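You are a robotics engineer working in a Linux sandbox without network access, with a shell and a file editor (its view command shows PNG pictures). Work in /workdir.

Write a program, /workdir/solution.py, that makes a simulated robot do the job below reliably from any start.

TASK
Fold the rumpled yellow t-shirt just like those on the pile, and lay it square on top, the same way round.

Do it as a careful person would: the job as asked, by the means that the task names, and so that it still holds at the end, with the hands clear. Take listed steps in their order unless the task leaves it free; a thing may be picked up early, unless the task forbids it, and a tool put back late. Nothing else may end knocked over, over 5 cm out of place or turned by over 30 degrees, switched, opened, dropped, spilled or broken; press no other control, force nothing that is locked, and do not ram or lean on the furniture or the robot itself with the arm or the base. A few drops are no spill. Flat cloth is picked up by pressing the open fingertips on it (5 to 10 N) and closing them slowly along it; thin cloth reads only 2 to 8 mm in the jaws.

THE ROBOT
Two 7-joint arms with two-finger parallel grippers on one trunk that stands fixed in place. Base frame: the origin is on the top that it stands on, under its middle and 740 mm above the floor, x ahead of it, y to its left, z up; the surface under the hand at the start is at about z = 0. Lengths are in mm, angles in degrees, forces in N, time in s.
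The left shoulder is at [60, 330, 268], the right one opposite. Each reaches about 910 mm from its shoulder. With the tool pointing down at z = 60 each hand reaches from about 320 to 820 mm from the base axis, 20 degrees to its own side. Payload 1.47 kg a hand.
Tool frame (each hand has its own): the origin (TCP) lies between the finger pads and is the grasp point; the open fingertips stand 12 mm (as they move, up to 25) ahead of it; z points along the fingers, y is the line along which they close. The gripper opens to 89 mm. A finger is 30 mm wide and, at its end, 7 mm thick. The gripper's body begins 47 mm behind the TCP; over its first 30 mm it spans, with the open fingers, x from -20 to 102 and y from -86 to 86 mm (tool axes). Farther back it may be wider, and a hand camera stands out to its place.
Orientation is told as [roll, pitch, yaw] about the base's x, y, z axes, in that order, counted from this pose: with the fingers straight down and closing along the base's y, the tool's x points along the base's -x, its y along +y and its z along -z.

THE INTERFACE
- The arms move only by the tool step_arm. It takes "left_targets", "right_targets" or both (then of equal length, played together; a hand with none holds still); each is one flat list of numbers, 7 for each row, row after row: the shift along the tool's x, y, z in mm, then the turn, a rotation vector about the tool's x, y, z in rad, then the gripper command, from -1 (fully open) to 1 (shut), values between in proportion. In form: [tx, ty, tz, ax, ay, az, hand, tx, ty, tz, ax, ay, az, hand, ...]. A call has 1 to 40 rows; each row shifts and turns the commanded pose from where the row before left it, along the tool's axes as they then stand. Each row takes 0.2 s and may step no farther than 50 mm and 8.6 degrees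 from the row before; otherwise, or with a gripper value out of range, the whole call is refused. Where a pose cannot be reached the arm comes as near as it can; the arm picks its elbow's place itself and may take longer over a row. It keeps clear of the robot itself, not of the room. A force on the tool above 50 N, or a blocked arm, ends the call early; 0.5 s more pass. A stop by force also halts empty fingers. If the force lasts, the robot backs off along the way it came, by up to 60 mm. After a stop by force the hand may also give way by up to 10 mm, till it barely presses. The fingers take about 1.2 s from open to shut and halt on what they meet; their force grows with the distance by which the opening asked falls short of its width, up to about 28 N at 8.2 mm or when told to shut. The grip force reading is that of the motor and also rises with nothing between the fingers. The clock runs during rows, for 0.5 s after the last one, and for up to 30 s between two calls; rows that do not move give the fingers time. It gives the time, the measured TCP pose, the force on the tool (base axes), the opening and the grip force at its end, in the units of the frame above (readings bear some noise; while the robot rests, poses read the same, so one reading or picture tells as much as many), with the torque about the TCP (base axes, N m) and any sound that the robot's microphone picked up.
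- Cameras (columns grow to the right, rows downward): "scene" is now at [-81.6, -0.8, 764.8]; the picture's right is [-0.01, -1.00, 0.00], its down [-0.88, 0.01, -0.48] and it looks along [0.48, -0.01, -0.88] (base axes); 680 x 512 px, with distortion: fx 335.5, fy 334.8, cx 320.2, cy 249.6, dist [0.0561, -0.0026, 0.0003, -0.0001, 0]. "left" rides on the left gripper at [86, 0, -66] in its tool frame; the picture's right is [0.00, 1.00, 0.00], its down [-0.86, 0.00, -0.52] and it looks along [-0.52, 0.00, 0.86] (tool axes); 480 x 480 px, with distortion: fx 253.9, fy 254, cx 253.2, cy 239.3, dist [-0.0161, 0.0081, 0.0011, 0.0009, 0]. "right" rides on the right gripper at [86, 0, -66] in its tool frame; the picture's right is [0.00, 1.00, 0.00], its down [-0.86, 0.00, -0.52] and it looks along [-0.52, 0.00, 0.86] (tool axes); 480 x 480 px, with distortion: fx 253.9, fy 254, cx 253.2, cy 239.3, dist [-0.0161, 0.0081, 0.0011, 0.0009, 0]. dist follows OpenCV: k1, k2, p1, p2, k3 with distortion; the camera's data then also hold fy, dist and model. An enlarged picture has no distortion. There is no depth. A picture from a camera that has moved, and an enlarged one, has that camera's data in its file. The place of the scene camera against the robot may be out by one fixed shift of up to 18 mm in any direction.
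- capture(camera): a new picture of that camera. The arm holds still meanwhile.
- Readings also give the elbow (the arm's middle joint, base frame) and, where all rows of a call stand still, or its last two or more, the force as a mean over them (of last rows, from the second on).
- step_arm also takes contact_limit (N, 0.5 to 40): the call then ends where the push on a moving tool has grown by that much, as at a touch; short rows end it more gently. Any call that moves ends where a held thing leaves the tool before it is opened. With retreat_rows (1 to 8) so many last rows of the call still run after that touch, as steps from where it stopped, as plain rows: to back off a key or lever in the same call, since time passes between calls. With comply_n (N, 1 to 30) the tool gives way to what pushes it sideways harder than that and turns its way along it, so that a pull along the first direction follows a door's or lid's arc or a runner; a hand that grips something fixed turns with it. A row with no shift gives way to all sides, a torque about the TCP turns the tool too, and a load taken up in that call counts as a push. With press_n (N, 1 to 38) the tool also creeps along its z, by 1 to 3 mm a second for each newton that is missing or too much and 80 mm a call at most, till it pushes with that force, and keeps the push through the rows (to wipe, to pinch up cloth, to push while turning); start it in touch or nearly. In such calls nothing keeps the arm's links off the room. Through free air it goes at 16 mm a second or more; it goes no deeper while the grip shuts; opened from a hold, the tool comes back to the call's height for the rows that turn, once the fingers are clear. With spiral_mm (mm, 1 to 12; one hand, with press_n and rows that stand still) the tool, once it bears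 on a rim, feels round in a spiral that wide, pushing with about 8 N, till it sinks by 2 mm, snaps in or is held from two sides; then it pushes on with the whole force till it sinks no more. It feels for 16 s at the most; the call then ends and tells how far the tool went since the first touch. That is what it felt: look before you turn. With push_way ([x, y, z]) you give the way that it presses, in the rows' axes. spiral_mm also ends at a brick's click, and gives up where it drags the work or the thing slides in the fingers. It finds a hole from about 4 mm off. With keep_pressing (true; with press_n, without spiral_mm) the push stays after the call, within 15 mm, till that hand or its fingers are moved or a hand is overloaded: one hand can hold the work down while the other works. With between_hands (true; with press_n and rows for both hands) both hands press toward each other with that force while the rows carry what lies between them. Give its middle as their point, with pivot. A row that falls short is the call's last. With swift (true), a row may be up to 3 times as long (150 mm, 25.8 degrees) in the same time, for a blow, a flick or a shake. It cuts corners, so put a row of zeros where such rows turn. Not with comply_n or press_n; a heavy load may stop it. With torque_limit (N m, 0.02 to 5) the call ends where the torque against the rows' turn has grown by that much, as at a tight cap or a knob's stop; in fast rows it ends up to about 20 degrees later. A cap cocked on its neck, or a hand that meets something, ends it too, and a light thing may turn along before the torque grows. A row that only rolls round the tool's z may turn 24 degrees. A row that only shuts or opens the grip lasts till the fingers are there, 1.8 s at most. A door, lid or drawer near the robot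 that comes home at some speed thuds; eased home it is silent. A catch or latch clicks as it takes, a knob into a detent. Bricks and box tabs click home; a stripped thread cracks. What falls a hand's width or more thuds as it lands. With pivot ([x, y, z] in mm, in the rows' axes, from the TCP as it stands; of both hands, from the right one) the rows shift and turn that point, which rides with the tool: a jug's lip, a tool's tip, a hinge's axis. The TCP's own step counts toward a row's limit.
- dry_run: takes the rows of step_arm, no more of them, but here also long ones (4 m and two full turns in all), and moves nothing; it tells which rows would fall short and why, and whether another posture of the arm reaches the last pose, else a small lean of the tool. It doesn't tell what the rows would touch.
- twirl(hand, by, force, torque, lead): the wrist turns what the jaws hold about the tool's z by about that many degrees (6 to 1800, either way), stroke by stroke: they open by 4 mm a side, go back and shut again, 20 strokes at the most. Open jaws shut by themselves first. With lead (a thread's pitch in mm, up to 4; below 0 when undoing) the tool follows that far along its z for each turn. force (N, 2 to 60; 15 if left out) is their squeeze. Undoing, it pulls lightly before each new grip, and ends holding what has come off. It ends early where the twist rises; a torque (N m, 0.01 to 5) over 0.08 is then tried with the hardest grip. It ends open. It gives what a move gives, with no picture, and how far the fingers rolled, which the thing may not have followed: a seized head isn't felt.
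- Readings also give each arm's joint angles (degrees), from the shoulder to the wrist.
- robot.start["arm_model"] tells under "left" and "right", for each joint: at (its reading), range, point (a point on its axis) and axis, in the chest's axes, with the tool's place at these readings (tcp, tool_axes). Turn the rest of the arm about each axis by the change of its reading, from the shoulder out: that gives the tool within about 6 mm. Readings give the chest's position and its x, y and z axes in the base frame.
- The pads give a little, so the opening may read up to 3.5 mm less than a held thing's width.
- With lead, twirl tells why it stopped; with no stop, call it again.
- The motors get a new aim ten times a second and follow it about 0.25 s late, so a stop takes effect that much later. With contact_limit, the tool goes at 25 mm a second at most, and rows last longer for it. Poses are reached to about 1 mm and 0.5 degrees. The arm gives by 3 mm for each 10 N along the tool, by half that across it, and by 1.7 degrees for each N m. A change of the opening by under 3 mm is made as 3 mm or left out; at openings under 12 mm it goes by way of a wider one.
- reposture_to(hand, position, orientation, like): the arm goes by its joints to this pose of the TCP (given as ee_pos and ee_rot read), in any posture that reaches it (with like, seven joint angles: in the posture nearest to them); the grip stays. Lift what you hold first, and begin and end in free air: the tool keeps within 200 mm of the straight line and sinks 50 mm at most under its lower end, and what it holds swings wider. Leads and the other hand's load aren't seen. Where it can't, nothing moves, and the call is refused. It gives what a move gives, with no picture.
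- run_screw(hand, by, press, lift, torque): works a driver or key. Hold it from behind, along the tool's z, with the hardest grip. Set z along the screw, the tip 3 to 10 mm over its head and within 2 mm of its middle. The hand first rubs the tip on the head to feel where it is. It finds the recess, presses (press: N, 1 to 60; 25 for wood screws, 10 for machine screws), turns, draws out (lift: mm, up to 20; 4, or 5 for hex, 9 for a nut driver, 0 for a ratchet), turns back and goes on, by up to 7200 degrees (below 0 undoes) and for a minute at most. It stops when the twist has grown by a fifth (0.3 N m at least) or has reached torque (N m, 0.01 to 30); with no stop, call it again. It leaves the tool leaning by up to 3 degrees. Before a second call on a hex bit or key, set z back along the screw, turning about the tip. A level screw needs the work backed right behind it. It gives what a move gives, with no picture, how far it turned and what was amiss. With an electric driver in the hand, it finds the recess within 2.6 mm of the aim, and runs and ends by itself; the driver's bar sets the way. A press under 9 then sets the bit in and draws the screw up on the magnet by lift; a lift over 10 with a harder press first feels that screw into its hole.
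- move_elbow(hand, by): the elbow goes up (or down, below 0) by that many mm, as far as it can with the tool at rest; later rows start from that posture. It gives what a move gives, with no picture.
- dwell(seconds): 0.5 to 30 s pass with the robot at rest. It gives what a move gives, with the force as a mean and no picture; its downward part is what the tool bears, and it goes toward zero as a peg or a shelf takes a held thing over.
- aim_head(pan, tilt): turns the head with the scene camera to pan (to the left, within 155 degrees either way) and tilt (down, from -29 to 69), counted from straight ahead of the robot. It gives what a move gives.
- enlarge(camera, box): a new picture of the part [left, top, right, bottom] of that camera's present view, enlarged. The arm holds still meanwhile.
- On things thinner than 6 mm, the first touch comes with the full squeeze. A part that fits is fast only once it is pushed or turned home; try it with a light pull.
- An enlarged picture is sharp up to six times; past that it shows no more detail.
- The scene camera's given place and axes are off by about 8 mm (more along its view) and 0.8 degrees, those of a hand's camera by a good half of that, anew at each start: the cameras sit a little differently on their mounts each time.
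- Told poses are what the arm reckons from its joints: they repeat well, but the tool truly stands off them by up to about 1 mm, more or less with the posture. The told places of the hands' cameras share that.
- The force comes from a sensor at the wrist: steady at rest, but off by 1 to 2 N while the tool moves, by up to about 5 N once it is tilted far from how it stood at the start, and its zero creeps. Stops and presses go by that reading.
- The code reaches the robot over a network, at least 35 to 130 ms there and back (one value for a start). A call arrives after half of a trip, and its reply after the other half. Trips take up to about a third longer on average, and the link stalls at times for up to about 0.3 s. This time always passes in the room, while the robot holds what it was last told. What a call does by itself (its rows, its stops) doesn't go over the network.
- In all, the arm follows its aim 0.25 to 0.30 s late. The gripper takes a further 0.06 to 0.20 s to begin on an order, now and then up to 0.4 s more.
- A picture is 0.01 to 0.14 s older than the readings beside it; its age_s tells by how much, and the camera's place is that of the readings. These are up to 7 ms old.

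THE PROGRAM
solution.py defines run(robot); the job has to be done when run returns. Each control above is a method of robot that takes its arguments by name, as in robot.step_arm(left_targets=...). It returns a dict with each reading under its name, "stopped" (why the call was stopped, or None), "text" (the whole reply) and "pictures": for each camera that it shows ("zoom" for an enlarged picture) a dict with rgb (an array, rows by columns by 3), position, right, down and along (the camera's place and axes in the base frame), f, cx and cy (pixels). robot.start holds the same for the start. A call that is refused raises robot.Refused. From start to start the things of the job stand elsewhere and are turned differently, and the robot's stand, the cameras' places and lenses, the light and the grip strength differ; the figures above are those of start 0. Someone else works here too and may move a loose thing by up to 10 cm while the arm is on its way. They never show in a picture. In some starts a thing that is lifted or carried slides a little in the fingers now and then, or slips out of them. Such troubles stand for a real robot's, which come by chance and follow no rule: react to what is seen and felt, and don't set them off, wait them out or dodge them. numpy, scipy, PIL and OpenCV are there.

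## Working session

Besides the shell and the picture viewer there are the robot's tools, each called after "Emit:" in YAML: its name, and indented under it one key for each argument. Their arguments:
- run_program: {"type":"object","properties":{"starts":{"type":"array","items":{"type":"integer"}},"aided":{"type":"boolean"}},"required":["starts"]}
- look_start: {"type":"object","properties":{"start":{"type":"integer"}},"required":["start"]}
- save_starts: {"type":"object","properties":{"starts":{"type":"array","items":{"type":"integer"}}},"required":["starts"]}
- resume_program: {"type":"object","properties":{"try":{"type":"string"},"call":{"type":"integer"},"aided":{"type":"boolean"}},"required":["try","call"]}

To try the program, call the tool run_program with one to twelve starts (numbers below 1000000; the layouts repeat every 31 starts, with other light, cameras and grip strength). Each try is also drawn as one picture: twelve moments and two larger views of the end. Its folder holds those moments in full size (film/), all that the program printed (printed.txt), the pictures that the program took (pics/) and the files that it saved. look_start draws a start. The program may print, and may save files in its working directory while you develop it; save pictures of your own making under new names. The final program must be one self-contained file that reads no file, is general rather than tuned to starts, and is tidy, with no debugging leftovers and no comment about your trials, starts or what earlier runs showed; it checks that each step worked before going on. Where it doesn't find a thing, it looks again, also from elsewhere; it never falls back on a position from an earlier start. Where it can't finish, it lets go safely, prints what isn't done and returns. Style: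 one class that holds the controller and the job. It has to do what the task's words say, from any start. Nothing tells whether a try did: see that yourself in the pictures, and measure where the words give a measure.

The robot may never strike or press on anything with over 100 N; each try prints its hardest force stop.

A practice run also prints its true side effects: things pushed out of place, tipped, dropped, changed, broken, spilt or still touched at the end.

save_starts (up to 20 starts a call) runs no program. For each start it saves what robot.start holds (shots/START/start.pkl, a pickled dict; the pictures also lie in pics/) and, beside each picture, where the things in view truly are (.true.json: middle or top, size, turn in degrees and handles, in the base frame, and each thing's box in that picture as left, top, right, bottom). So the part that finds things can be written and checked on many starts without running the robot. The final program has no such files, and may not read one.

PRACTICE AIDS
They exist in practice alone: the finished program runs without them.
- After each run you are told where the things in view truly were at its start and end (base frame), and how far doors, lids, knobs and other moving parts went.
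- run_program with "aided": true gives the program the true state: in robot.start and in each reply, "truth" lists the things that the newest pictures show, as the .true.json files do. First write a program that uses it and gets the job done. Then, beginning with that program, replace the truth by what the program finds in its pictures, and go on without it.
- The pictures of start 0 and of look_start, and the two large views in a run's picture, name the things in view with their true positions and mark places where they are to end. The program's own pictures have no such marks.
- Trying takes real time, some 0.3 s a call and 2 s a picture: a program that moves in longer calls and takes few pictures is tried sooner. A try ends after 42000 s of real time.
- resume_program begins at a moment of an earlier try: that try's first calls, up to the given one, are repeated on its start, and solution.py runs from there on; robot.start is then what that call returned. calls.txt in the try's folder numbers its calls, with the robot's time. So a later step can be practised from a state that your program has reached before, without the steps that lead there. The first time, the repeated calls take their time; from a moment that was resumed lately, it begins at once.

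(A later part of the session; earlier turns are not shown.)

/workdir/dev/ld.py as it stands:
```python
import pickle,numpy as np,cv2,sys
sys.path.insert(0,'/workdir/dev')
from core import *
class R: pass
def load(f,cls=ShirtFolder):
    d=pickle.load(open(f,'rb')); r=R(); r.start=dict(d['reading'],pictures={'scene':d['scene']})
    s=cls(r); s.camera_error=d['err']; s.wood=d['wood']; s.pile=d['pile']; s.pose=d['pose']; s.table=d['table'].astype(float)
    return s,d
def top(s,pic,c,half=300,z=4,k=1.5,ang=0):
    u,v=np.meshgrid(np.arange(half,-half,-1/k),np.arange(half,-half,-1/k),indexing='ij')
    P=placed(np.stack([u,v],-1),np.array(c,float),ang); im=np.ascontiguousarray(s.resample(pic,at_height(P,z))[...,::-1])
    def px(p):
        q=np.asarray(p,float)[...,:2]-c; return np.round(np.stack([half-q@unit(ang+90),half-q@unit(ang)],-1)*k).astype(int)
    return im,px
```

Emit:
run_program:
  starts: [248,249,251,253,256,257,260,263,267,270,275,276]

```text
start 248: the program ran to its end; ended at 246 s after 103 calls; force stops 0; side effects: none; picture: runs/019_start248/film.png
truly, at the start (base frame, mm): daisy t-shirt middle [276.0, -11.0, 26.0], its own corners (two of the hem, then the upper outer ends) [[295.0, -12.0, 1.0], [245.0, 32.0, 1.0], [213.0, 60.0, 5.0], [361.0, -61.0, 1.0]], the middle of its top edge [240.0, 98.0, 1.0], 24% lying open; folded daisy t-shirt middle [280.0, -265.0, 52.0], turned -119.0 degrees; folded daisy t-shirt middle [285.0, -259.0, 31.0], turned -118.0 degrees; folded daisy t-shirt middle [277.0, -262.0, 10.0], turned -121.0 degrees
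truly, at the end (base frame, mm): daisy t-shirt middle [442.0, 93.0, 8.0], its own corners (two of the hem, then the upper outer ends) [[236.0, 195.0, 2.0], [210.0, 101.0, 12.0], [561.0, 101.0, 6.0], [529.0, 50.0, 1.0]], the middle of its top edge [636.0, 46.0, 3.0], 52% lying open; folded daisy t-shirt middle [280.0, -265.0, 52.0], turned -119.0 degrees; folded daisy t-shirt middle [285.0, -259.0, 31.0], turned -118.0 degrees; folded daisy t-shirt middle [277.0, -262.0, 10.0], turned -121.0 degrees

start 249: the program ran to its end; ended at 241 s after 103 calls; force stops 0; side effects: none; picture: runs/019_start249/film.png
truly, at the start (base frame, mm): daisy t-shirt middle [190.0, -10.0, 26.0], its own corners (two of the hem, then the upper outer ends) [[208.0, -5.0, 1.0], [148.0, 23.0, 1.0], [109.0, 41.0, 5.0], [286.0, -33.0, 1.0]], the middle of its top edge [125.0, 85.0, 1.0], 23% lying open; folded daisy t-shirt middle [518.0, -266.0, 52.0], turned -22.0 degrees; folded daisy t-shirt middle [518.0, -262.0, 31.0], turned -20.0 degrees; folded daisy t-shirt middle [521.0, -268.0, 10.0], turned -23.0 degrees
truly, at the end (base frame, mm): daisy t-shirt middle [516.0, -273.0, 75.0], its own corners (two of the hem, then the upper outer ends) [[494.0, -163.0, 71.0], [624.0, -216.0, 64.0], [528.0, -204.0, 72.0], [503.0, -205.0, 73.0]], the middle of its top edge [556.0, -172.0, 64.0], 29% lying open; folded daisy t-shirt middle [518.0, -266.0, 52.0], turned -22.0 degrees; folded daisy t-shirt middle [518.0, -262.0, 31.0], turned -20.0 degrees; folded daisy t-shirt middle [521.0, -268.0, 10.0], turned -23.0 degrees

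start 251: the program ran to its end; ended at 224 s after 102 calls; force stops 0; side effects: none; picture: runs/019_start251/film.png
truly, at the start (base frame, mm): daisy t-shirt middle [295.0, -15.0, 26.0], its own corners (two of the hem, then the upper outer ends) [[313.0, -21.0, 1.0], [277.0, 35.0, 1.0], [253.0, 71.0, 5.0], [364.0, -86.0, 1.0]], the middle of its top edge [290.0, 100.0, 1.0], 24% lying open; folded daisy t-shirt middle [302.0, -350.0, 52.0], turned -87.0 degrees; folded daisy t-shirt middle [309.0, -342.0, 31.0], turned -85.0 degrees; folded daisy t-shirt middle [304.0, -350.0, 10.0], turned -88.0 degrees
truly, at the end (base frame, mm): daisy t-shirt middle [293.0, -353.0, 79.0], its own corners (two of the hem, then the upper outer ends) [[377.0, -325.0, 75.0], [405.0, -406.0, 65.0], [333.0, -313.0, 98.0], [339.0, -361.0, 76.0]], the middle of its top edge [395.0, -347.0, 67.0], 27% lying open; folded daisy t-shirt middle [301.0, -350.0, 52.0], turned -87.0 degrees; folded daisy t-shirt middle [309.0, -342.0, 31.0], turned -85.0 degrees; folded daisy t-shirt middle [304.0, -350.0, 10.0], turned -88.0 degrees

start 253: the program ran to its end; ended at 242 s after 94 calls; force stops 0; side effects: kt tee is still touched; picture: runs/019_start253/film.png
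truly, at the start (base frame, mm): daisy t-shirt middle [324.0, -53.0, 26.0], its own corners (two of the hem, then the upper outer ends) [[342.0, -56.0, 1.0], [299.0, -5.0, 1.0], [272.0, 27.0, 5.0], [401.0, -114.0, 1.0]], the middle of its top edge [304.0, 61.0, 1.0], 24% lying open; folded daisy t-shirt middle [318.0, -359.0, 52.0], turned -115.0 degrees; folded daisy t-shirt middle [323.0, -354.0, 31.0], turned -114.0 degrees; folded daisy t-shirt middle [316.0, -356.0, 10.0], turned -116.0 degrees
truly, at the end (base frame, mm): daisy t-shirt middle [580.0, 102.0, 358.0], its own corners (two of the hem, then the upper outer ends) [[538.0, 165.0, 123.0], [559.0, -76.0, 178.0], [580.0, -118.0, 496.0], [563.0, 335.0, 366.0]], the middle of its top edge [603.0, 157.0, 508.0], 16% lying open

start 256: the program ran to its end; ended at 247 s after 107 calls; force stops 0; side effects: none; picture: runs/019_start256/film.png
truly, at the start (base frame, mm): daisy t-shirt middle [329.0, 126.0, 26.0], its own corners (two of the hem, then the upper outer ends) [[310.0, 126.0, 1.0], [361.0, 83.0, 1.0], [393.0, 56.0, 5.0], [243.0, 174.0, 1.0]], the middle of its top edge [367.0, 17.0, 1.0], 24% lying open; folded daisy t-shirt middle [305.0, 484.0, 52.0], turned 111.0 degrees; folded daisy t-shirt middle [302.0, 481.0, 31.0], turned 112.0 degrees
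truly, at the end (base frame, mm): daisy t-shirt middle [378.0, -23.0, 8.0], its own corners (two of the hem, then the upper outer ends) [[603.0, -14.0, 2.0], [601.0, 31.0, 2.0], [282.0, -65.0, 5.0], [273.0, -21.0, 13.0]], the middle of its top edge [186.0, -43.0, 2.0], 50% lying open; folded daisy t-shirt middle [305.0, 484.0, 52.0], turned 111.0 degrees; folded daisy t-shirt middle [302.0, 481.0, 31.0], turned 112.0 degrees; folded daisy t-shirt middle [304.0, 486.0, 10.0], turned 110.0 degrees

start 257: the program ran to its end; ended at 174 s after 82 calls; force stops 0; side effects: none; picture: runs/019_start257/film.png
truly, at the start (base frame, mm): daisy t-shirt middle [379.0, -25.0, 26.0], its own corners (two of the hem, then the upper outer ends) [[396.0, -32.0, 1.0], [364.0, 26.0, 1.0], [343.0, 63.0, 5.0], [443.0, -101.0, 1.0]], the middle of its top edge [382.0, 90.0, 1.0], 24% lying open; folded daisy t-shirt middle [390.0, -361.0, 52.0], turned -65.0 degrees; folded daisy t-shirt middle [393.0, -359.0, 31.0], turned -64.0 degrees; folded daisy t-shirt middle [391.0, -366.0, 10.0], turned -66.0 degrees
truly, at the end (base frame, mm): daisy t-shirt middle [379.0, -370.0, 74.0], its own corners (two of the hem, then the upper outer ends) [[435.0, -236.0, 71.0], [516.0, -428.0, 40.0], [415.0, -342.0, 71.0], [413.0, -322.0, 71.0]], the middle of its top edge [480.0, -331.0, 64.0], 30% lying open; folded daisy t-shirt middle [390.0, -361.0, 52.0], turned -65.0 degrees; folded daisy t-shirt middle [393.0, -359.0, 31.0], turned -64.0 degrees; folded daisy t-shirt middle [391.0, -366.0, 10.0], turned -66.0 degrees

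start 260: the program ran to its end; ended at 186 s after 82 calls; force stops 0; side effects: none; picture: runs/019_start260/film.png
truly, at the start (base frame, mm): daisy t-shirt middle [395.0, -13.0, 26.0], its own corners (two of the hem, then the upper outer ends) [[409.0, -26.0, 1.0], [401.0, 40.0, 1.0], [395.0, 82.0, 5.0], [426.0, -106.0, 1.0]], the middle of its top edge [441.0, 93.0, 1.0], 24% lying open; folded daisy t-shirt middle [261.0, -313.0, 52.0], turned -88.0 degrees; folded daisy t-shirt middle [268.0, -306.0, 31.0], turned -87.0 degrees; folded daisy t-shirt middle [262.0, -315.0, 10.0], turned -90.0 degrees
truly, at the end (base frame, mm): daisy t-shirt middle [251.0, -317.0, 76.0], its own corners (two of the hem, then the upper outer ends) [[329.0, -269.0, 79.0], [352.0, -388.0, 64.0], [307.0, -288.0, 86.0], [308.0, -303.0, 76.0]], the middle of its top edge [360.0, -307.0, 64.0], 28% lying open; folded daisy t-shirt middle [260.0, -313.0, 52.0], turned -88.0 degrees; folded daisy t-shirt middle [268.0, -306.0, 31.0], turned -87.0 degrees; folded daisy t-shirt middle [262.0, -315.0, 10.0], turned -90.0 degrees

start 263: the program ran to its end; ended at 230 s after 110 calls; force stops 0; side effects: none; picture: runs/019_start263/film.png
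truly, at the start (base frame, mm): daisy t-shirt middle [237.0, 88.0, 26.0], its own corners (two of the hem, then the upper outer ends) [[221.0, 98.0, 1.0], [244.0, 35.0, 1.0], [259.0, -4.0, 5.0], [185.0, 172.0, 1.0]], the middle of its top edge [217.0, -25.0, 1.0], 24% lying open; folded daisy t-shirt middle [303.0, 436.0, 52.0], turned 107.0 degrees; folded daisy t-shirt middle [299.0, 430.0, 31.0], turned 109.0 degrees; folded daisy t-shirt middle [302.0, 435.0, 10.0], turned 106.0 degrees
truly, at the end (base frame, mm): daisy t-shirt middle [307.0, 435.0, 76.0], its own corners (two of the hem, then the upper outer ends) [[250.0, 338.0, 71.0], [179.0, 499.0, 74.0], [285.0, 393.0, 86.0], [248.0, 403.0, 71.0]], the middle of its top edge [203.0, 414.0, 64.0], 29% lying open; folded daisy t-shirt middle [303.0, 436.0, 52.0], turned 107.0 degrees; folded daisy t-shirt middle [299.0, 430.0, 31.0], turned 109.0 degrees; folded daisy t-shirt middle [302.0, 435.0, 10.0], turned 106.0 degrees

start 267: the program ran to its end; ended at 193 s after 82 calls; force stops 0; side effects: none; picture: runs/019_start267/film.png
truly, at the start (base frame, mm): daisy t-shirt middle [174.0, 19.0, 26.0], its own corners (two of the hem, then the upper outer ends) [[193.0, 15.0, 1.0], [151.0, 67.0, 1.0], [125.0, 100.0, 5.0], [250.0, -45.0, 1.0]], the middle of its top edge [158.0, 133.0, 1.0], 24% lying open; folded daisy t-shirt middle [279.0, -205.0, 52.0], turned -108.0 degrees; folded daisy t-shirt middle [285.0, -204.0, 31.0], turned -107.0 degrees; folded daisy t-shirt middle [277.0, -206.0, 10.0], turned -110.0 degrees
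truly, at the end (base frame, mm): daisy t-shirt middle [259.0, -207.0, 76.0], its own corners (two of the hem, then the upper outer ends) [[361.0, -195.0, 72.0], [288.0, -312.0, 50.0], [317.0, -200.0, 90.0], [320.0, -207.0, 82.0]], the middle of its top edge [372.0, -237.0, 64.0], 29% lying open; folded daisy t-shirt middle [279.0, -205.0, 52.0], turned -108.0 degrees; folded daisy t-shirt middle [285.0, -204.0, 31.0], turned -107.0 degrees; folded daisy t-shirt middle [277.0, -206.0, 10.0], turned -110.0 degrees

start 270: the program ran to its end; ended at 245 s after 105 calls; force stops 0; side effects: kt tee is still touched; picture: runs/019_start270/film.png
truly, at the start (base frame, mm): daisy t-shirt middle [226.0, 0.0, 26.0], its own corners (two of the hem, then the upper outer ends) [[244.0, -5.0, 1.0], [205.0, 49.0, 1.0], [179.0, 82.0, 5.0], [299.0, -67.0, 1.0]], the middle of its top edge [214.0, 114.0, 1.0], 24% lying open; folded daisy t-shirt middle [283.0, -331.0, 52.0], turned -72.0 degrees; folded daisy t-shirt middle [287.0, -325.0, 31.0], turned -70.0 degrees; folded daisy t-shirt middle [284.0, -330.0, 10.0], turned -73.0 degrees
truly, at the end (base frame, mm): daisy t-shirt middle [400.0, -27.0, 7.0], its own corners (two of the hem, then the upper outer ends) [[166.0, 55.0, 2.0], [176.0, -141.0, 13.0], [513.0, -130.0, 1.0], [497.0, -57.0, 1.0]], the middle of its top edge [599.0, -8.0, 2.0], 69% lying open; folded daisy t-shirt middle [287.0, -325.0, 31.0], turned -70.0 degrees; folded daisy t-shirt middle [283.0, -331.0, 52.0], turned -72.0 degrees; folded daisy t-shirt middle [284.0, -330.0, 10.0], turned -73.0 degrees

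start 275: the program ran to its end; ended at 242 s after 108 calls; force stops 0; side effects: kt tee is still touched; picture: runs/019_start275/film.png
truly, at the start (base frame, mm): daisy t-shirt middle [271.0, 116.0, 26.0], its own corners (two of the hem, then the upper outer ends) [[285.0, 104.0, 1.0], [275.0, 170.0, 1.0], [267.0, 211.0, 5.0], [305.0, 24.0, 1.0]], the middle of its top edge [313.0, 223.0, 1.0], 24% lying open; folded daisy t-shirt middle [380.0, -116.0, 52.0], turned -100.0 degrees; folded daisy t-shirt middle [386.0, -119.0, 31.0], turned -99.0 degrees; folded daisy t-shirt middle [379.0, -123.0, 10.0], turned -102.0 degrees
truly, at the end (base frame, mm): daisy t-shirt middle [298.0, 296.0, 7.0], its own corners (two of the hem, then the upper outer ends) [[164.0, 194.0, 8.0], [302.0, 223.0, 1.0], [208.0, 533.0, 10.0], [513.0, 190.0, 14.0]], the middle of its top edge [424.0, 404.0, 2.0], 65% lying open; folded daisy t-shirt middle [386.0, -119.0, 31.0], turned -99.0 degrees; folded daisy t-shirt middle [379.0, -123.0, 10.0], turned -102.0 degrees; folded daisy t-shirt middle [380.0, -116.0, 52.0], turned -100.0 degrees

start 276: the program ran to its end; ended at 177 s after 85 calls; force stops 0; side effects: none; picture: runs/019_start276/film.png
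truly, at the start (base frame, mm): daisy t-shirt middle [370.0, -27.0, 26.0], its own corners (two of the hem, then the upper outer ends) [[384.0, -40.0, 1.0], [376.0, 26.0, 1.0], [370.0, 68.0, 5.0], [402.0, -120.0, 1.0]], the middle of its top edge [415.0, 79.0, 1.0], 24% lying open; folded daisy t-shirt middle [403.0, -310.0, 52.0], turned -78.0 degrees; folded daisy t-shirt middle [409.0, -299.0, 31.0], turned -77.0 degrees; folded daisy t-shirt middle [405.0, -306.0, 10.0], turned -80.0 degrees
truly, at the end (base frame, mm): daisy t-shirt middle [390.0, -324.0, 77.0], its own corners (two of the hem, then the upper outer ends) [[446.0, -254.0, 97.0], [512.0, -384.0, 64.0], [462.0, -317.0, 80.0], [420.0, -326.0, 79.0]], the middle of its top edge [489.0, -295.0, 71.0], 29% lying open; folded daisy t-shirt middle [403.0, -310.0, 52.0], turned -78.0 degrees; folded daisy t-shirt middle [409.0, -299.0, 31.0], turned -77.0 degrees; folded daisy t-shirt middle [405.0, -306.0, 10.0], turned -80.0 degrees
```

```bash
cd /workdir/runs; for d in 019_*; do echo "== $d"; awk '/^t=/{t=$1} /^(variant|hanging|flat|tuck|strip|survey|laid|CHECK|Starting|TIMEOUT|The shirt|Traceback)/{print t,$0}' $d/log.txt | cut -c1-200; done
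```

```text
== 019_start248
 variant 40 12
t=47.1 hanging 459 256.0 9.0
t=70.6 hanging 426 316.0 4.599999904632568
t=91.5 hanging 298 374.0 5.393799781799316
t=112.2 hanging 480 264.0 5.0
t=131.7 hanging 418 282.0 14.18139934539795
t=152.4 hanging 297 448.0 39.793792724609375
t=181.3 hanging 295 390.0 6.19379997253418
t=192.6 flat [216. 131. -12.] 0.91 309.0 5724.0 [282.99739458 -11.91336989]
t=192.6 tuck 1 [ 42. 392.] [86. 86.]
t=211.7 tuck -1 [ 24. 392.] [-75. -77.]
t=236.7 strip [232.5 143.  -12.4] [183. 181.] 102 [275.92411113 -10.8761864 ] 5452.0 [-13. 421.]
t=245.6 TIMEOUT
== 019_start249
 variant 40 12
t=49.3 hanging 452 292.0 8.993799209594727
t=73.0 hanging 426 356.0 7.0
t=93.7 hanging 450 204.0 13.0
t=112.2 hanging 294 474.0 39.36279296875
t=138.8 hanging 291 378.0 9.787599563598633
t=151.6 flat [ 207. -223.   55.] 0.82 296.0 6228.0 [282.15926934  -3.28593503]
t=151.6 tuck 1 [ 40. 392.] [86. 86.]
t=180.3 tuck -1 [ 22. 392.] [-69. -79.]
t=203.5 strip [ 203.9 -203.5   53.8] [182. 192.] 95 [270.48426535  -7.60901813] 6484.0 [-13. 428.]
t=207.1 survey [[99.0, 111.0], [116.0, 118.0], [88.0, 94.0], [96.0, 97.0]] 6772.0 [-50.86257703  -4.31836708]
t=240.8 TIMEOUT
== 019_start251
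 variant 40 12
t=47.3 hanging 452 266.0 5.0
t=66.6 hanging 414 328.0 11.0
t=87.2 hanging 452 202.0 10.587599754333496
t=109.4 hanging 286 468.0 41.756591796875
t=133.1 hanging 288 364.0 3.3937997817993164
t=143.8 flat [164.   3.  -2.] 0.82 297.0 6444.0 [280.14355331  -0.5935687 ]
t=143.8 tuck 1 [ 39. 392.] [86. 86.]
t=161.1 tuck -1 [ 23. 392.] [-67. -70.]
t=180.6 strip [178.9  17.   -2.6] [182. 175.] 88 [ 2.74939398e+02 -4.04963143e-02] 7076.0 [-10. 425.]
t=191.6 survey [[97.0, 107.0], [111.0, 114.0], [92.0, 98.0], [86.0, 89.0]] 6604.0 [-49.67977238   5.3465876 ]
t=224.0 survey [[97.0, 110.0], [113.0, 115.0], [95.0, 97.0], [96.0, 105.0]] 6108.0 [-51.40043169   3.75592569]
t=224.0 laid [ 3.  1. -1. 16.] [2. 2. 9.] [-2. -2.]
t=224.0 CHECK OK
== 019_start253
 variant 55 0
t=55.6 hanging 446 268.0 8.993799209594727
t=79.0 hanging 425 306.0 8.993799209594727
t=101.2 hanging 285 384.0 5.0
t=111.6 flat [168.  35.   4.] 0.56 236.0 336.0 None
t=126.1 hanging 284 354.0 6.19379997253418
t=152.4 hanging 271 382.0 40.544193267822266
t=162.8 flat [133.  33.   5.] 0.75 286.0 0.0 None
t=181.7 hanging 258 336.0 39.793792724609375
t=213.0 hanging 285 406.0 7.0
t=223.9 flat [130.  28.  14.] 0.69 290.0 5832.0 [294.47021692  -2.4022528 ]
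t=241.9 TIMEOUT
== 019_start256
 variant 47 0
t=47.3 hanging 458 306.0 4.599999904632568
t=67.3 hanging 282 488.0 7.393799781799316
t=91.8 hanging 244 404.0 37.393798828125
t=103.8 flat [664.  -2. 184.] 0.82 298.0 6204.0 [284.97594964  -2.07223309]
t=103.8 tuck 1 [ 69. 389.] [86. 86.]
t=126.0 Starting over: a side did not go under.
t=157.4 hanging 447 304.0 5.0
t=183.2 hanging 295 480.0 41.34419250488281
t=195.2 flat [605.  15. 187.] 0.94 309.0 6072.0 [278.6202253   -3.36432003]
t=195.2 tuck 1 [ 19. 392.] [86. 86.]
t=218.0 tuck -1 [ 15. 392.] [-71. -71.]
t=239.1 strip [592.    3.  186.9] [177. 174.] 88 [263.07911924   0.79256142] 5648.0 [-22. 421.]
t=247.3 TIMEOUT
== 019_start257
 variant 47 0
t=50.1 hanging 427 272.0 11.0
t=68.7 hanging 429 312.0 7.787599563598633
t=88.6 hanging 291 388.0 5.0
t=99.2 flat [207.   9.   3.] 0.83 298.0 6156.0 [284.25359842 -10.05987089]
t=99.2 tuck 1 [ 34. 392.] [86. 86.]
t=117.6 tuck -1 [ 24. 392.] [-73. -79.]
t=134.5 strip [220.8  19.9   2.2] [189. 179.] 94 [275.36030624  -2.99398774] 5460.0 [-16. 422.]
t=138.3 survey [[103.0, 112.0], [106.0, 108.0], [94.0, 101.0], [84.0, 86.0]] 6292.0 [-43.31100462   5.43602497]
t=174.4 survey [[98.0, 108.0], [111.0, 115.0], [103.0, 117.0], [103.0, 112.0]] 5772.0 [-46.46987891  -6.29416686]
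t=174.4 laid [-4.  7. 16. 26.] [ 4. 14.  9.] [ -3. -12.]
t=174.4 CHECK FAILED the shirt does not lie square on the pile
t=174.4 TIMEOUT
== 019_start260
 variant 40 12
t=50.1 hanging 439 274.0 7.787599563598633
t=74.3 hanging 420 318.0 3.3937997817993164
t=94.5 hanging 295 410.0 4.599999904632568
t=105.6 flat [187.  40.   2.] 0.86 305.0 6180.0 [279.38709819  -4.66894639]
t=105.6 tuck 1 [ 23. 392.] [86. 86.]
t=128.1 tuck -1 [ 19. 389.] [-73. -76.]
t=148.5 strip [200.4  49.9   1.5] [179. 183.] 91 [268.90934078   2.7993667 ] 6180.0 [-21. 422.]
t=152.7 survey [[101.0, 110.0], [109.0, 111.0], [93.0, 96.0], [88.0, 90.0]] 6448.0 [-45.70997499   5.02219565]
t=186.3 survey [[101.0, 114.0], [113.0, 116.0], [95.0, 98.0], [100.0, 109.0]] 5896.0 [-46.26037258  -0.79450185]
t=186.3 laid [ 4.  5.  2. 19.] [3. 3. 9.] [-1. -6.]
t=186.3 CHECK OK
== 019_start263
 variant 47 0
t=48.1 hanging 421 218.0 7.399999618530273
t=71.2 hanging 427 322.0 19.78759765625
t=92.4 hanging 287 392.0 36.181396484375
t=105.3 flat [648.   1. 183.] 0.73 269.0 5588.0 [2.90861761e+02 2.21449905e-01]
t=122.7 hanging 257 408.0 39.756595611572266
t=135.4 flat [639.   3. 181.] 0.72 274.0 5672.0 [289.29801904  -0.70603779]
t=147.5 hanging 262 432.0 40.544193267822266
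t=159.0 flat [632.  13. 185.] 0.8 300.0 5840.0 [286.82605675  -0.74505063]
t=159.0 tuck 1 [ 51. 392.] [86. 86.]
t=177.5 tuck -1 [ 31. 392.] [-77. -63.]
t=196.2 strip [618.5   8.1 187.2] [184. 167.] 85 [270.85429255   1.78141726] 5544.0 [-22. 423.]
t=199.7 survey [[97.0, 105.0], [117.0, 119.0], [89.0, 93.0], [92.0, 95.0]] 6104.0 [-54.05736679   0.81113627]
t=229.8 survey [[102.0, 110.0], [113.0, 115.0], [95.0, 108.0], [104.0, 113.0]] 5992.0 [-39.18613851   0.41430752]
t=229.8 laid [ 5. -4. 15. 18.] [ 2. 13.  9.] [15. -0.]
t=229.8 CHECK FAILED the shirt does not lie square on the pile
t=229.8 TIMEOUT
== 019_start267
 variant 40 12
t=49.6 hanging 451 262.0 5.0
t=73.7 hanging 425 314.0 7.399999618530273
t=94.5 hanging 290 412.0 11.0
t=105.4 flat [175. 268. -22.] 0.88 302.0 5984.0 [280.7694293  -11.07972286]
t=105.4 tuck 1 [ 26. 392.] [86. 86.]
t=128.6 tuck -1 [ 22. 389.] [-78. -81.]
t=148.1 strip [192.5 274.6 -23.5] [181. 185.] 93 [271.0824381    0.83863318] 5072.0 [-15. 422.]
t=156.9 survey [[111.0, 122.0], [100.0, 102.0], [94.0, 101.0], [86.0, 89.0]] 5976.0 [-36.44226871   3.47074863]
t=193.1 survey [[108.0, 119.0], [111.0, 113.0], [93.0, 98.0], [105.0, 118.0]] 5092.0 [-38.52234126   1.40056728]
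t=193.1 laid [-3. 11. -3. 29.] [ 2.  5. 13.] [-2. -2.]
t=193.1 CHECK FAILED the shirt does not lie square on the pile
t=193.1 TIMEOUT
== 019_start270
 variant 55 0
t=50.8 hanging 456 264.0 7.787599563598633
t=69.0 hanging 422 324.0 7.0
t=88.6 hanging 282 410.0 11.0
t=99.4 flat [177.  11.  -1.] 0.82 297.0 5888.0 [283.74892431  -4.94442195]
t=99.4 tuck 1 [ 20. 392.] [86. 86.]
t=123.5 tuck -1 [ 22. 392.] [-81. -78.]
t=141.6 strip [190.7  15.    0.8] [179. 184.] 93 None 4644.0 [-18. 420.]
t=141.6 Starting over: the folded sides did not leave an even strip.
t=176.2 hanging 492 294.0 5.0
t=196.2 hanging 511 362.0 11.0
t=220.6 hanging 283 392.0 7.0
t=231.1 flat [175.   0.  -4.] 0.93 314.0 6204.0 [275.51497963  -1.49428373]
t=231.1 tuck 1 [ 20. 392.] [86. 86.]
t=244.6 TIMEOUT
== 019_start275
 variant 47 0
t=46.5 hanging 413 276.0 11.79379940032959
t=67.2 hanging 430 308.0 4.599999904632568
t=88.4 hanging 299 402.0 6.19379997253418
t=100.4 flat [198. 183.   2.] 0.73 296.0 6152.0 [280.01308117  -4.41550178]
t=113.8 hanging 279 390.0 13.0
t=126.2 flat [198. 187.  -0.] 0.81 295.0 6272.0 [280.33573429  -0.36092194]
t=126.2 tuck 1 [ 25. 392.] [86. 86.]
t=144.2 tuck -1 [ 15. 382.] [-72. -88.]
t=162.3 strip [211.7 198.   -4.1] [166. 170.] 65 [269.05697996  20.01461275] 6132.0 [-19. 419.]
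t=162.3 Starting over: the folded sides did not leave an even strip.
t=194.0 hanging 458 236.0 7.787599563598633
t=212.1 hanging 362 414.0 18.575199127197266
t=234.1 hanging 449 320.0 23.0
t=241.6 TIMEOUT
== 019_start276
 variant 47 0
t=51.4 hanging 457 248.0 6.19379997253418
t=73.8 hanging 418 326.0 4.599999904632568
t=93.2 hanging 289 416.0 11.0
t=104.2 flat [202.  19.   8.] 0.86 302.0 6000.0 [279.55348442  -8.76045435]
t=104.2 tuck 1 [ 15. 392.] [86. 86.]
t=122.2 tuck -1 [ 18. 388.] [-69. -80.]
t=144.8 strip [213.6  37.8   6.1] [186. 178.] 92 [274.70726329  -0.76967261] 5616.0 [-22. 424.]
t=148.3 survey [[104.0, 114.0], [102.0, 104.0], [95.0, 99.0], [82.0, 84.0]] 5884.0 [-39.68607586   7.40522723]
t=177.2 survey [[97.0, 106.0], [107.0, 112.0], [99.0, 101.0], [101.0, 118.0]] 5860.0 [-50.10521444   1.35321284]
t=177.2 laid [-8.  8.  2. 34.] [ 5.  2. 17.] [-10.  -6.]
t=177.2 CHECK FAILED the shirt does not lie square on the pile
t=177.2 TIMEOUT
```

```bash
cd /workdir/dev; cat g7.py; cat g8.py; python g7.py 4 1 019
```

```text
"""g7.py cols k RUN... : bare / laid surveys from the hand camera"""
import sys,re,glob,pickle,numpy as np,cv2
exec(open('core.py').read()+open('job.py').read())
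import ld
cols,k=int(sys.argv[1]),float(sys.argv[2]); ims=[]
for run in sys.argv[3:]:
  for r in sorted(glob.glob(f'../runs/{run}*')):
    L=open(r+'/log.txt').read()
    for m in re.finditer(r'dump (P\d+)\n(?:(?:t=|    ).*\n)*survey.*\n(laid.*)?',L):
        if not m[2]: continue
        s,d=ld.load(f'{r}/{m[1]}.pkl',ShirtFolder); s.camera_error=np.zeros(6)
        im,px=ld.top(s,d['pic'],s.pile[:2],150,z=73,k=k,ang=s.pile[2]); cv2.polylines(im,[px(placed(FOLDED_OUTLINE*PILE_SIZE,s.pile[:2],s.pile[2]))],True,(255,0,0),1)
        cv2.putText(im,r.split('start')[1]+m[1]+' '+re.sub(r'\. *',' ',m[2][5:]),(3,13),0,.42,(255,255,0),1); ims.append(cv2.resize(im,(int(300*k),)*2))
while len(ims)%cols: ims.append(ims[0]*0)
cv2.imwrite('/tmp/a.png',np.vstack([np.hstack(ims[i:i+cols]) for i in range(0,len(ims),cols)]))
"""g8.py w RUN_START...: strip, carried, laid"""
import sys,re,glob,pickle,numpy as np,cv2
exec(open('core.py').read()+open('job.py').read())
import ld
w=int(sys.argv[1]); rows=[]
def fit(im,t=''):
    k=w/max(im.shape[:2]); im=cv2.resize(im,None,fx=k,fy=k,interpolation=cv2.INTER_AREA); o=np.zeros((w,w,3),np.uint8); im=im[:w,:w]; o[:im.shape[0],:im.shape[1]]=im
    cv2.putText(o,t,(3,13),0,.42,(255,255,0),1); return o
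for a in sys.argv[2:]:
    run,st=a.split('_'); r=f'../runs/{run}_start{st}'; Z=sorted(glob.glob(r+'/pics/*_zoom.png')); n=-1; row=[]; last=None; prev=''
    for l in open(r+'/log.txt'):
        if l.startswith('zoom'):
            n+=1
        if l.startswith('t=') and prev.startswith('zoom') and row: row.append(fit(cv2.imread(Z[n]),'carried'))
        if l.startswith('dump'): looks=(last,l.split()[1]); last=looks[1]
        if l.startswith('flat'): fl=last
        if l.startswith('strip'):
            f=np.array(re.search(r'\[(.*?)\]',l)[1].split(),float); row=[]
            for nm in (fl,*looks):
                s,d=ld.load(f'{r}/{nm}.pkl',ShirtFolder); im,px=ld.top(s,d['pic'],placed([215,0],f[:2],f[2]),250,k=w/500,ang=f[2],z=8)
                cv2.polylines(im,[px(placed([[0,90],[440,90],[440,-90],[0,-90]],f[:2],f[2]))],True,(255,0,0),1); row.append(fit(im,st+nm))
        if l.startswith('laid'):
            s,d=ld.load(f'{r}/{last}.pkl',ShirtFolder); s.camera_error=np.zeros(6)
            im,px=ld.top(s,d['pic'],s.pile[:2],150,z=78,k=w/300,ang=s.pile[2]); cv2.polylines(im,[px(placed(FOLDED_OUTLINE*PILE_SIZE,s.pile[:2],s.pile[2]))],True,(255,0,0),1)
            row.append(fit(im,re.sub(r'\. *',' ',l[5:-1]))); break
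        prev=l
    if row: rows.append(np.hstack((row+[row[0]*0]*5)[:5]))
cv2.imwrite('/tmp/a.png',np.vstack(rows))
```

View /tmp/a.png

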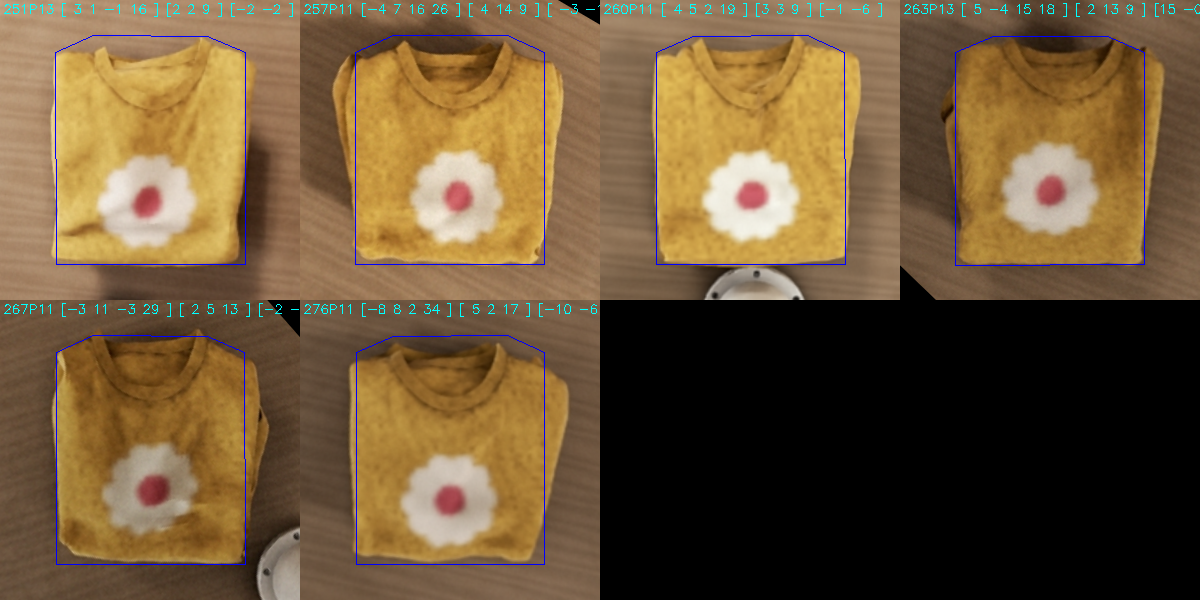

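```bash
cd /workdir/dev; python g8.py 330 019_251 019_257 019_260 019_263 019_267 019_276
```

```text
(no output)
```

View /tmp/a.png

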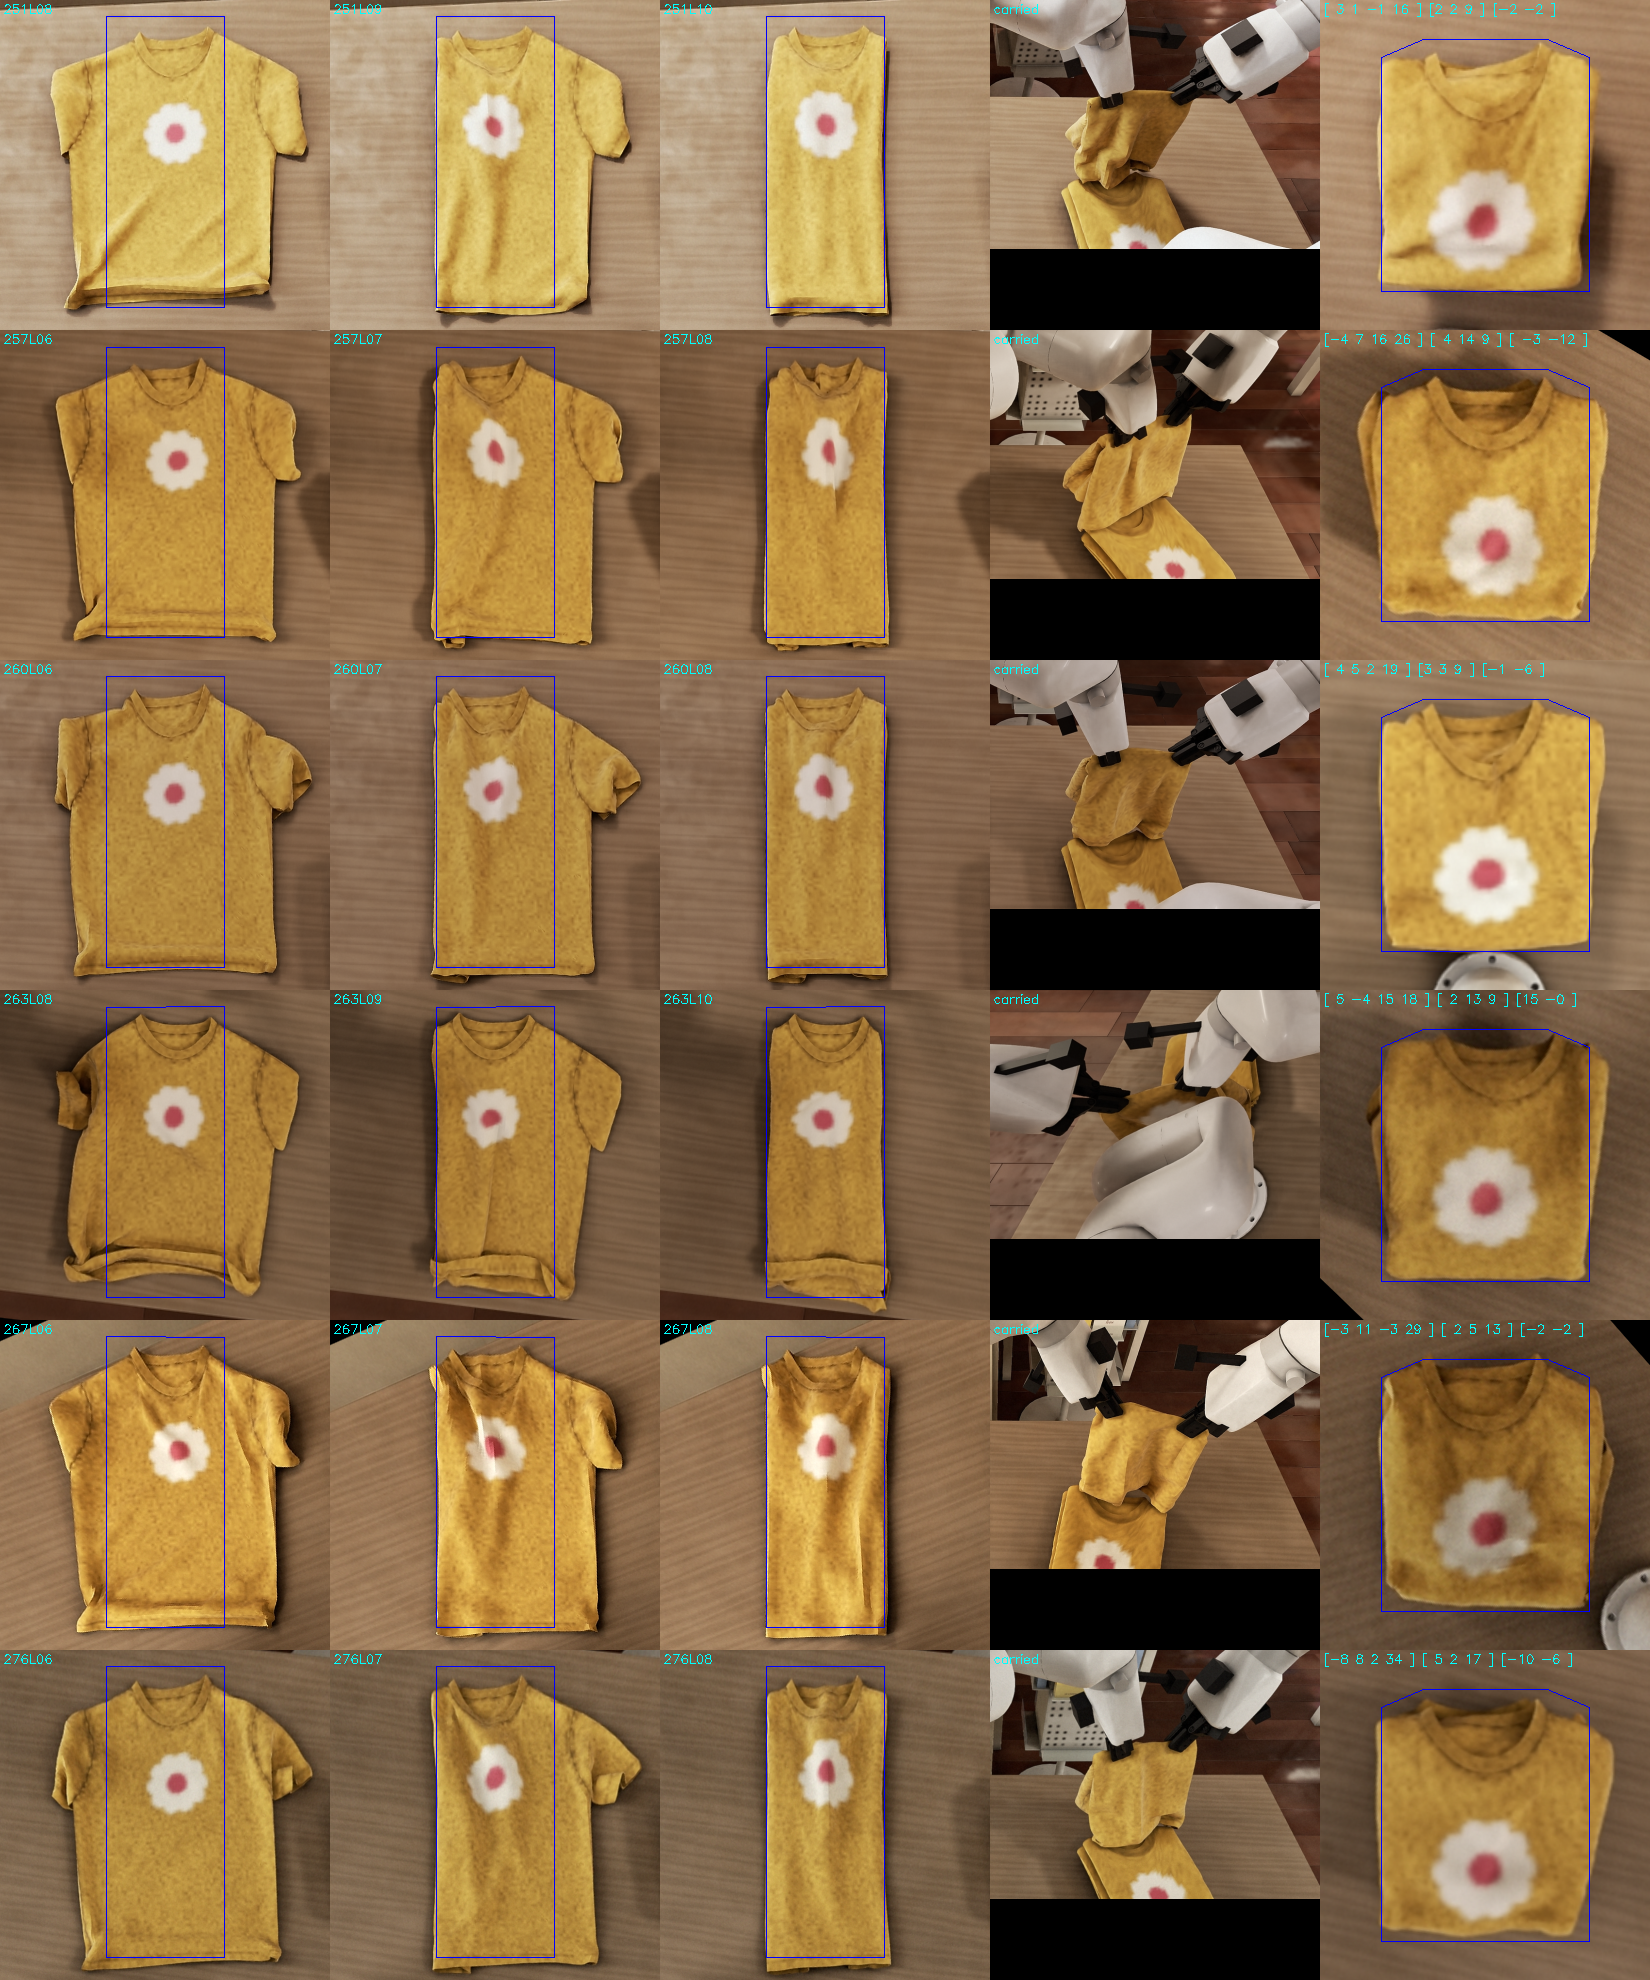

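```bash
cd /workdir/dev; cat > g9.py <<'E'
"""g9.py w cols RUN_START...: carried pictures"""
import sys,glob,numpy as np,cv2
w,cols=int(sys.argv[1]),int(sys.argv[2]); ims=[]
for a in sys.argv[3:]:
    r=glob.glob(f'../runs/{a.split("_")[0]}*{a.split("_")[1]}*')[0]; Z=sorted(glob.glob(r+'/pics/*_zoom.png')); n=-1; prev=''; on=False
    for l in open(r+'/log.txt'):
        if l.startswith('zoom'): n+=1
        if l.startswith('survey'): on=not on
        if l.startswith('t=') and prev.startswith('zoom') and on:
            im=cv2.imread(Z[n]); im=cv2.resize(im,(w,int(w*.753))); cv2.putText(im,a,(3,15),0,.5,(255,255,0),1); ims.append(im)
        prev=l
while len(ims)%cols: ims.append(ims[0]*0)
cv2.imwrite('/tmp/a.png',np.vstack([np.hstack(ims[i:i+cols]) for i in range(0,len(ims),cols)]))
E
python g9.py 560 3 019_251 019_257 019_260 019_267 019_276 019_249; grep -h -A12 '^dry' ../runs/019_start260/log.txt | tail -32 | cut -c1-230; cat mkres.py; cat ../shots/0/pics/*scene*.true.json | head -c 1500
```

```text
     l [208, 137, 35, 2, 1, -45, 0] at [207.2, 138.1, 33.2] miss 2.6 F [-0.4, 0.4, 0.7] w 4.3 24.4 q [90, -43, -92, 177, -47, 22, 52]
     r [571, 148, 34, 2, 1, -45, 0] at [569.0, 145.5, 29.4] miss 5.7 F [0.3, 0.3, 1.3] w 4.1 24.3 q [53, 72, 0, 40, -33, 78, 61]
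t=123.6  rows=3 
     l [207, 138, 42, 2, 2, -45, 24] at [207.0, 138.3, 41.0] miss 0.9 F [-0.4, 0.6, -0.6] w 23.5 0.2 q [87, -45, -88, 177, -46, 26, 53]
--
dry 22 every row is in reach {'left': [579.0, -30.0, 33.0, 2.0, -1.0, 45.0, 0.0], 'right': [205.0, -39.0, 32.0, 2.0, -1.0, 45.0, 0.0]}
tuck -1 [ 19. 389.] [-73. -76.]
t=133.9 {'swift': True} rows=9 
     l [578, -24, 30, 2, 0, 0, 50] at [577.1, -24.5, 29.5] miss 1.3 F [0.5, 0.2, 0.1] w 49.7 0.1 q [22, 45, 16, 87, -15, 50, 45]
     r [208, -33, 30, 2, 0, 0, 50] at [207.3, -34.4, 28.0] miss 3.2 F [0.5, -0.4, 0.5] w 50.4 0.1 q [38, 0, 25, 158, 0, 23, 62]
t=138.4 {'press_n': 7} rows=9 
     l [578, -24, 30, 2, 0, 0, 0] at [578.6, -24.8, 26.3] miss 4.1 F [0.0, 0.2, 6.7] w 4.1 23.6 q [22, 46, 16, 87, -15, 49, 45]
     r [207, -34, 28, 2, 0, 0, 0] at [208.0, -33.1, 28.2] miss 1.5 F [0.1, -0.2, 6.9] w 4.3 23.8 q [38, 0, 25, 158, -1, 22, 62]
t=143.0  rows=19 
     l [579, -30, 33, 2, -1, 45, 0] at [576.5, -29.0, 28.1] miss 5.3 F [-0.3, -0.3, 2.1] w 3.6 23.9 q [45, 72, 3, 40, -34, 94, 54]
     r [205, -39, 32, 2, -1, 45, 0] at [204.3, -40.4, 29.8] miss 2.9 F [0.5, 0.0, 0.7] w 4.3 23.6 q [48, -3, 7, 165, 122, 30, -64]
t=144.2  rows=3 
     l [576, -29, 37, 2, -2, 45, 24] at [576.6, -29.2, 35.8] miss 0.9 F [0.2, -0.4, 0.7] w 23.5 0.2 q [46, 72, 3, 40, -34, 95, 54]
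--
dry 140 every row is in reach {'left': [174.0, -258.0, 95.0, -88.0, -24.0, -25.0, 0.0], 'right': [174.0, -388.0, 93.0, -88.0, -12.0, 40.0, 0.0]}
t=158.0 {'swift': True} rows=10 
     l [393, 111, 33, -88, 0, -12, 50] at [392.9, 110.3, 33.4] miss 0.5 F [0.1, 0.4, 0.2] w 49.9 0.1 q [50, 8, -17, 148, 34, 22, -87]
     r [396, -7, 35, -88, -1, 28, 50] at [395.1, -6.1, 35.9] miss 1.4 F [0.1, -0.3, 0.3] w 49.9 0.0 q [17, 17, 25, 138, 60, 17, 71]
t=166.7 {'press_n': 7} rows=9 
     l [393, 111, 33, -88, 0, -12, 0] at [394.0, 108.6, 30.2] miss 3.7 F [-0.6, -0.2, 7.2] w 6.5 14.9 q [49, 9, -16, 147, 36, 21, -88]
     r [396, -7, 35, -88, -1, 28, 0] at [397.4, -1.7, 32.9] miss 5.9 F [-0.4, -1.0, 9.7] w 6.7 11.5 q [17, 18, 25, 137, 61, 16, 70]
t=172.7  rows=26 
     l [391, -248, 257, -88, 1, -24, 0] at [390.2, -248.1, 253.3] miss 4.1 F [-0.3, -0.6, 0.3] w 6.5 14.7 q [52, 23, 6, 90, 13, 47, -38]
     r [396, -379, 254, -88, -2, 40, 0] at [395.7, -379.4, 250.4] miss 3.5 F [0.2, 0.0, 0.2] w 6.5 10.2 q [-15, -12, -15, 129, 30, 86, 50]
zoom
t=176.3  rows=14 
     l [174, -258, 95, -88, -24, -25, 0] at [175.5, -258.1, 99.0] miss 4.2 F [1.9, 0.4, 3.9] w 6.5 14.6 q [49, 28, 25, 112, 38, 32, -49]
"""usage: mkres.py PKL script.py : builds solution.py for a resume with the state of that dump"""
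import sys,pickle,numpy as np
d=pickle.load(open(sys.argv[1],'rb'))
state=f"STATE=dict(err={d['err'].tolist()},wood={d['wood'].tolist()},pile={d['pile'].tolist()})\n"
boot='''
class Resumed(Logged):
    limit=2000
    def __init__(s,robot):
        st=robot.start; cap=robot.capture(camera='scene'); st.setdefault('pictures',{})['scene']=cap['pictures']['scene']
        super().__init__(robot); s.reading=robot.dwell(seconds=0.5)
        s.camera_error=np.array(STATE['err']); s.pile=np.array(STATE['pile'])
        for h in HANDS: s.adopt(h); s.pose[h][6]=s.reading[h+'_gripper_width'] if s.reading[h+'_gripper_width']>20 else 0
        s.find_table(s.scene); s.wood=np.array(STATE['wood']); s.map_room()
    def cam(s,*hands):
        for h in hands: s.robot.capture(camera=h)
def run(robot):
    import traceback
    try: Exp(robot).script()
    except Exception: print(traceback.format_exc())
'''
src=''.join(open('/workdir/dev/'+f).read() for f in('core.py','job.py','log.py'))+state+boot+open(sys.argv[2]).read()
open('/workdir/solution.py','w').write(src)
{"time_s": 0.0, "things": [{"name": "daisy t-shirt", "centre": [276.0, -11.0, 26.0], "corners": [[398.0, -68.0, 7.0], [274.0, 103.0, 8.0], [159.0, -12.0, 5.0], [240.0, -105.0, 31.0]], "top_z": 73.0, "own_corners": [[295.0, -12.0, 1.0], [245.0, 32.0, 1.0], [213.0, 60.0, 5.0], [361.0, -61.0, 1.0]], "lies_open": 0.24, "neck": [240.0, 98.0, 1.0], "box": [280, 225, 369, 314]}, {"name": "folded daisy t-shirt", "centre": [280.0, -265.0, 52.0], "size": [189.0, 229.0, 21.0], "yaw": -119.0, "tilt": 0, "foot_top_z": [42.0, 62.0], "box": [386, 214, 482, 309]}, {"name": "folded daisy t-shirt", "centre": [285.0, -259.0, 31.0], "size": [189.0, 229.0, 21.0], "yaw": -118.0, "tilt": 0, "foot_top_z": [18.0, 43.0], "box": [383, 218, 453, 310]}, {"name":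 "folded daisy t-shirt", "centre": [277.0, -262.0, 10.0], "size": [189.0, 229.0, 21.0], "yaw": -121.0, "tilt": 0, "foot_top_z": [-2.0, 22.0], "box": [382, 280, 452, 317]}]}
```

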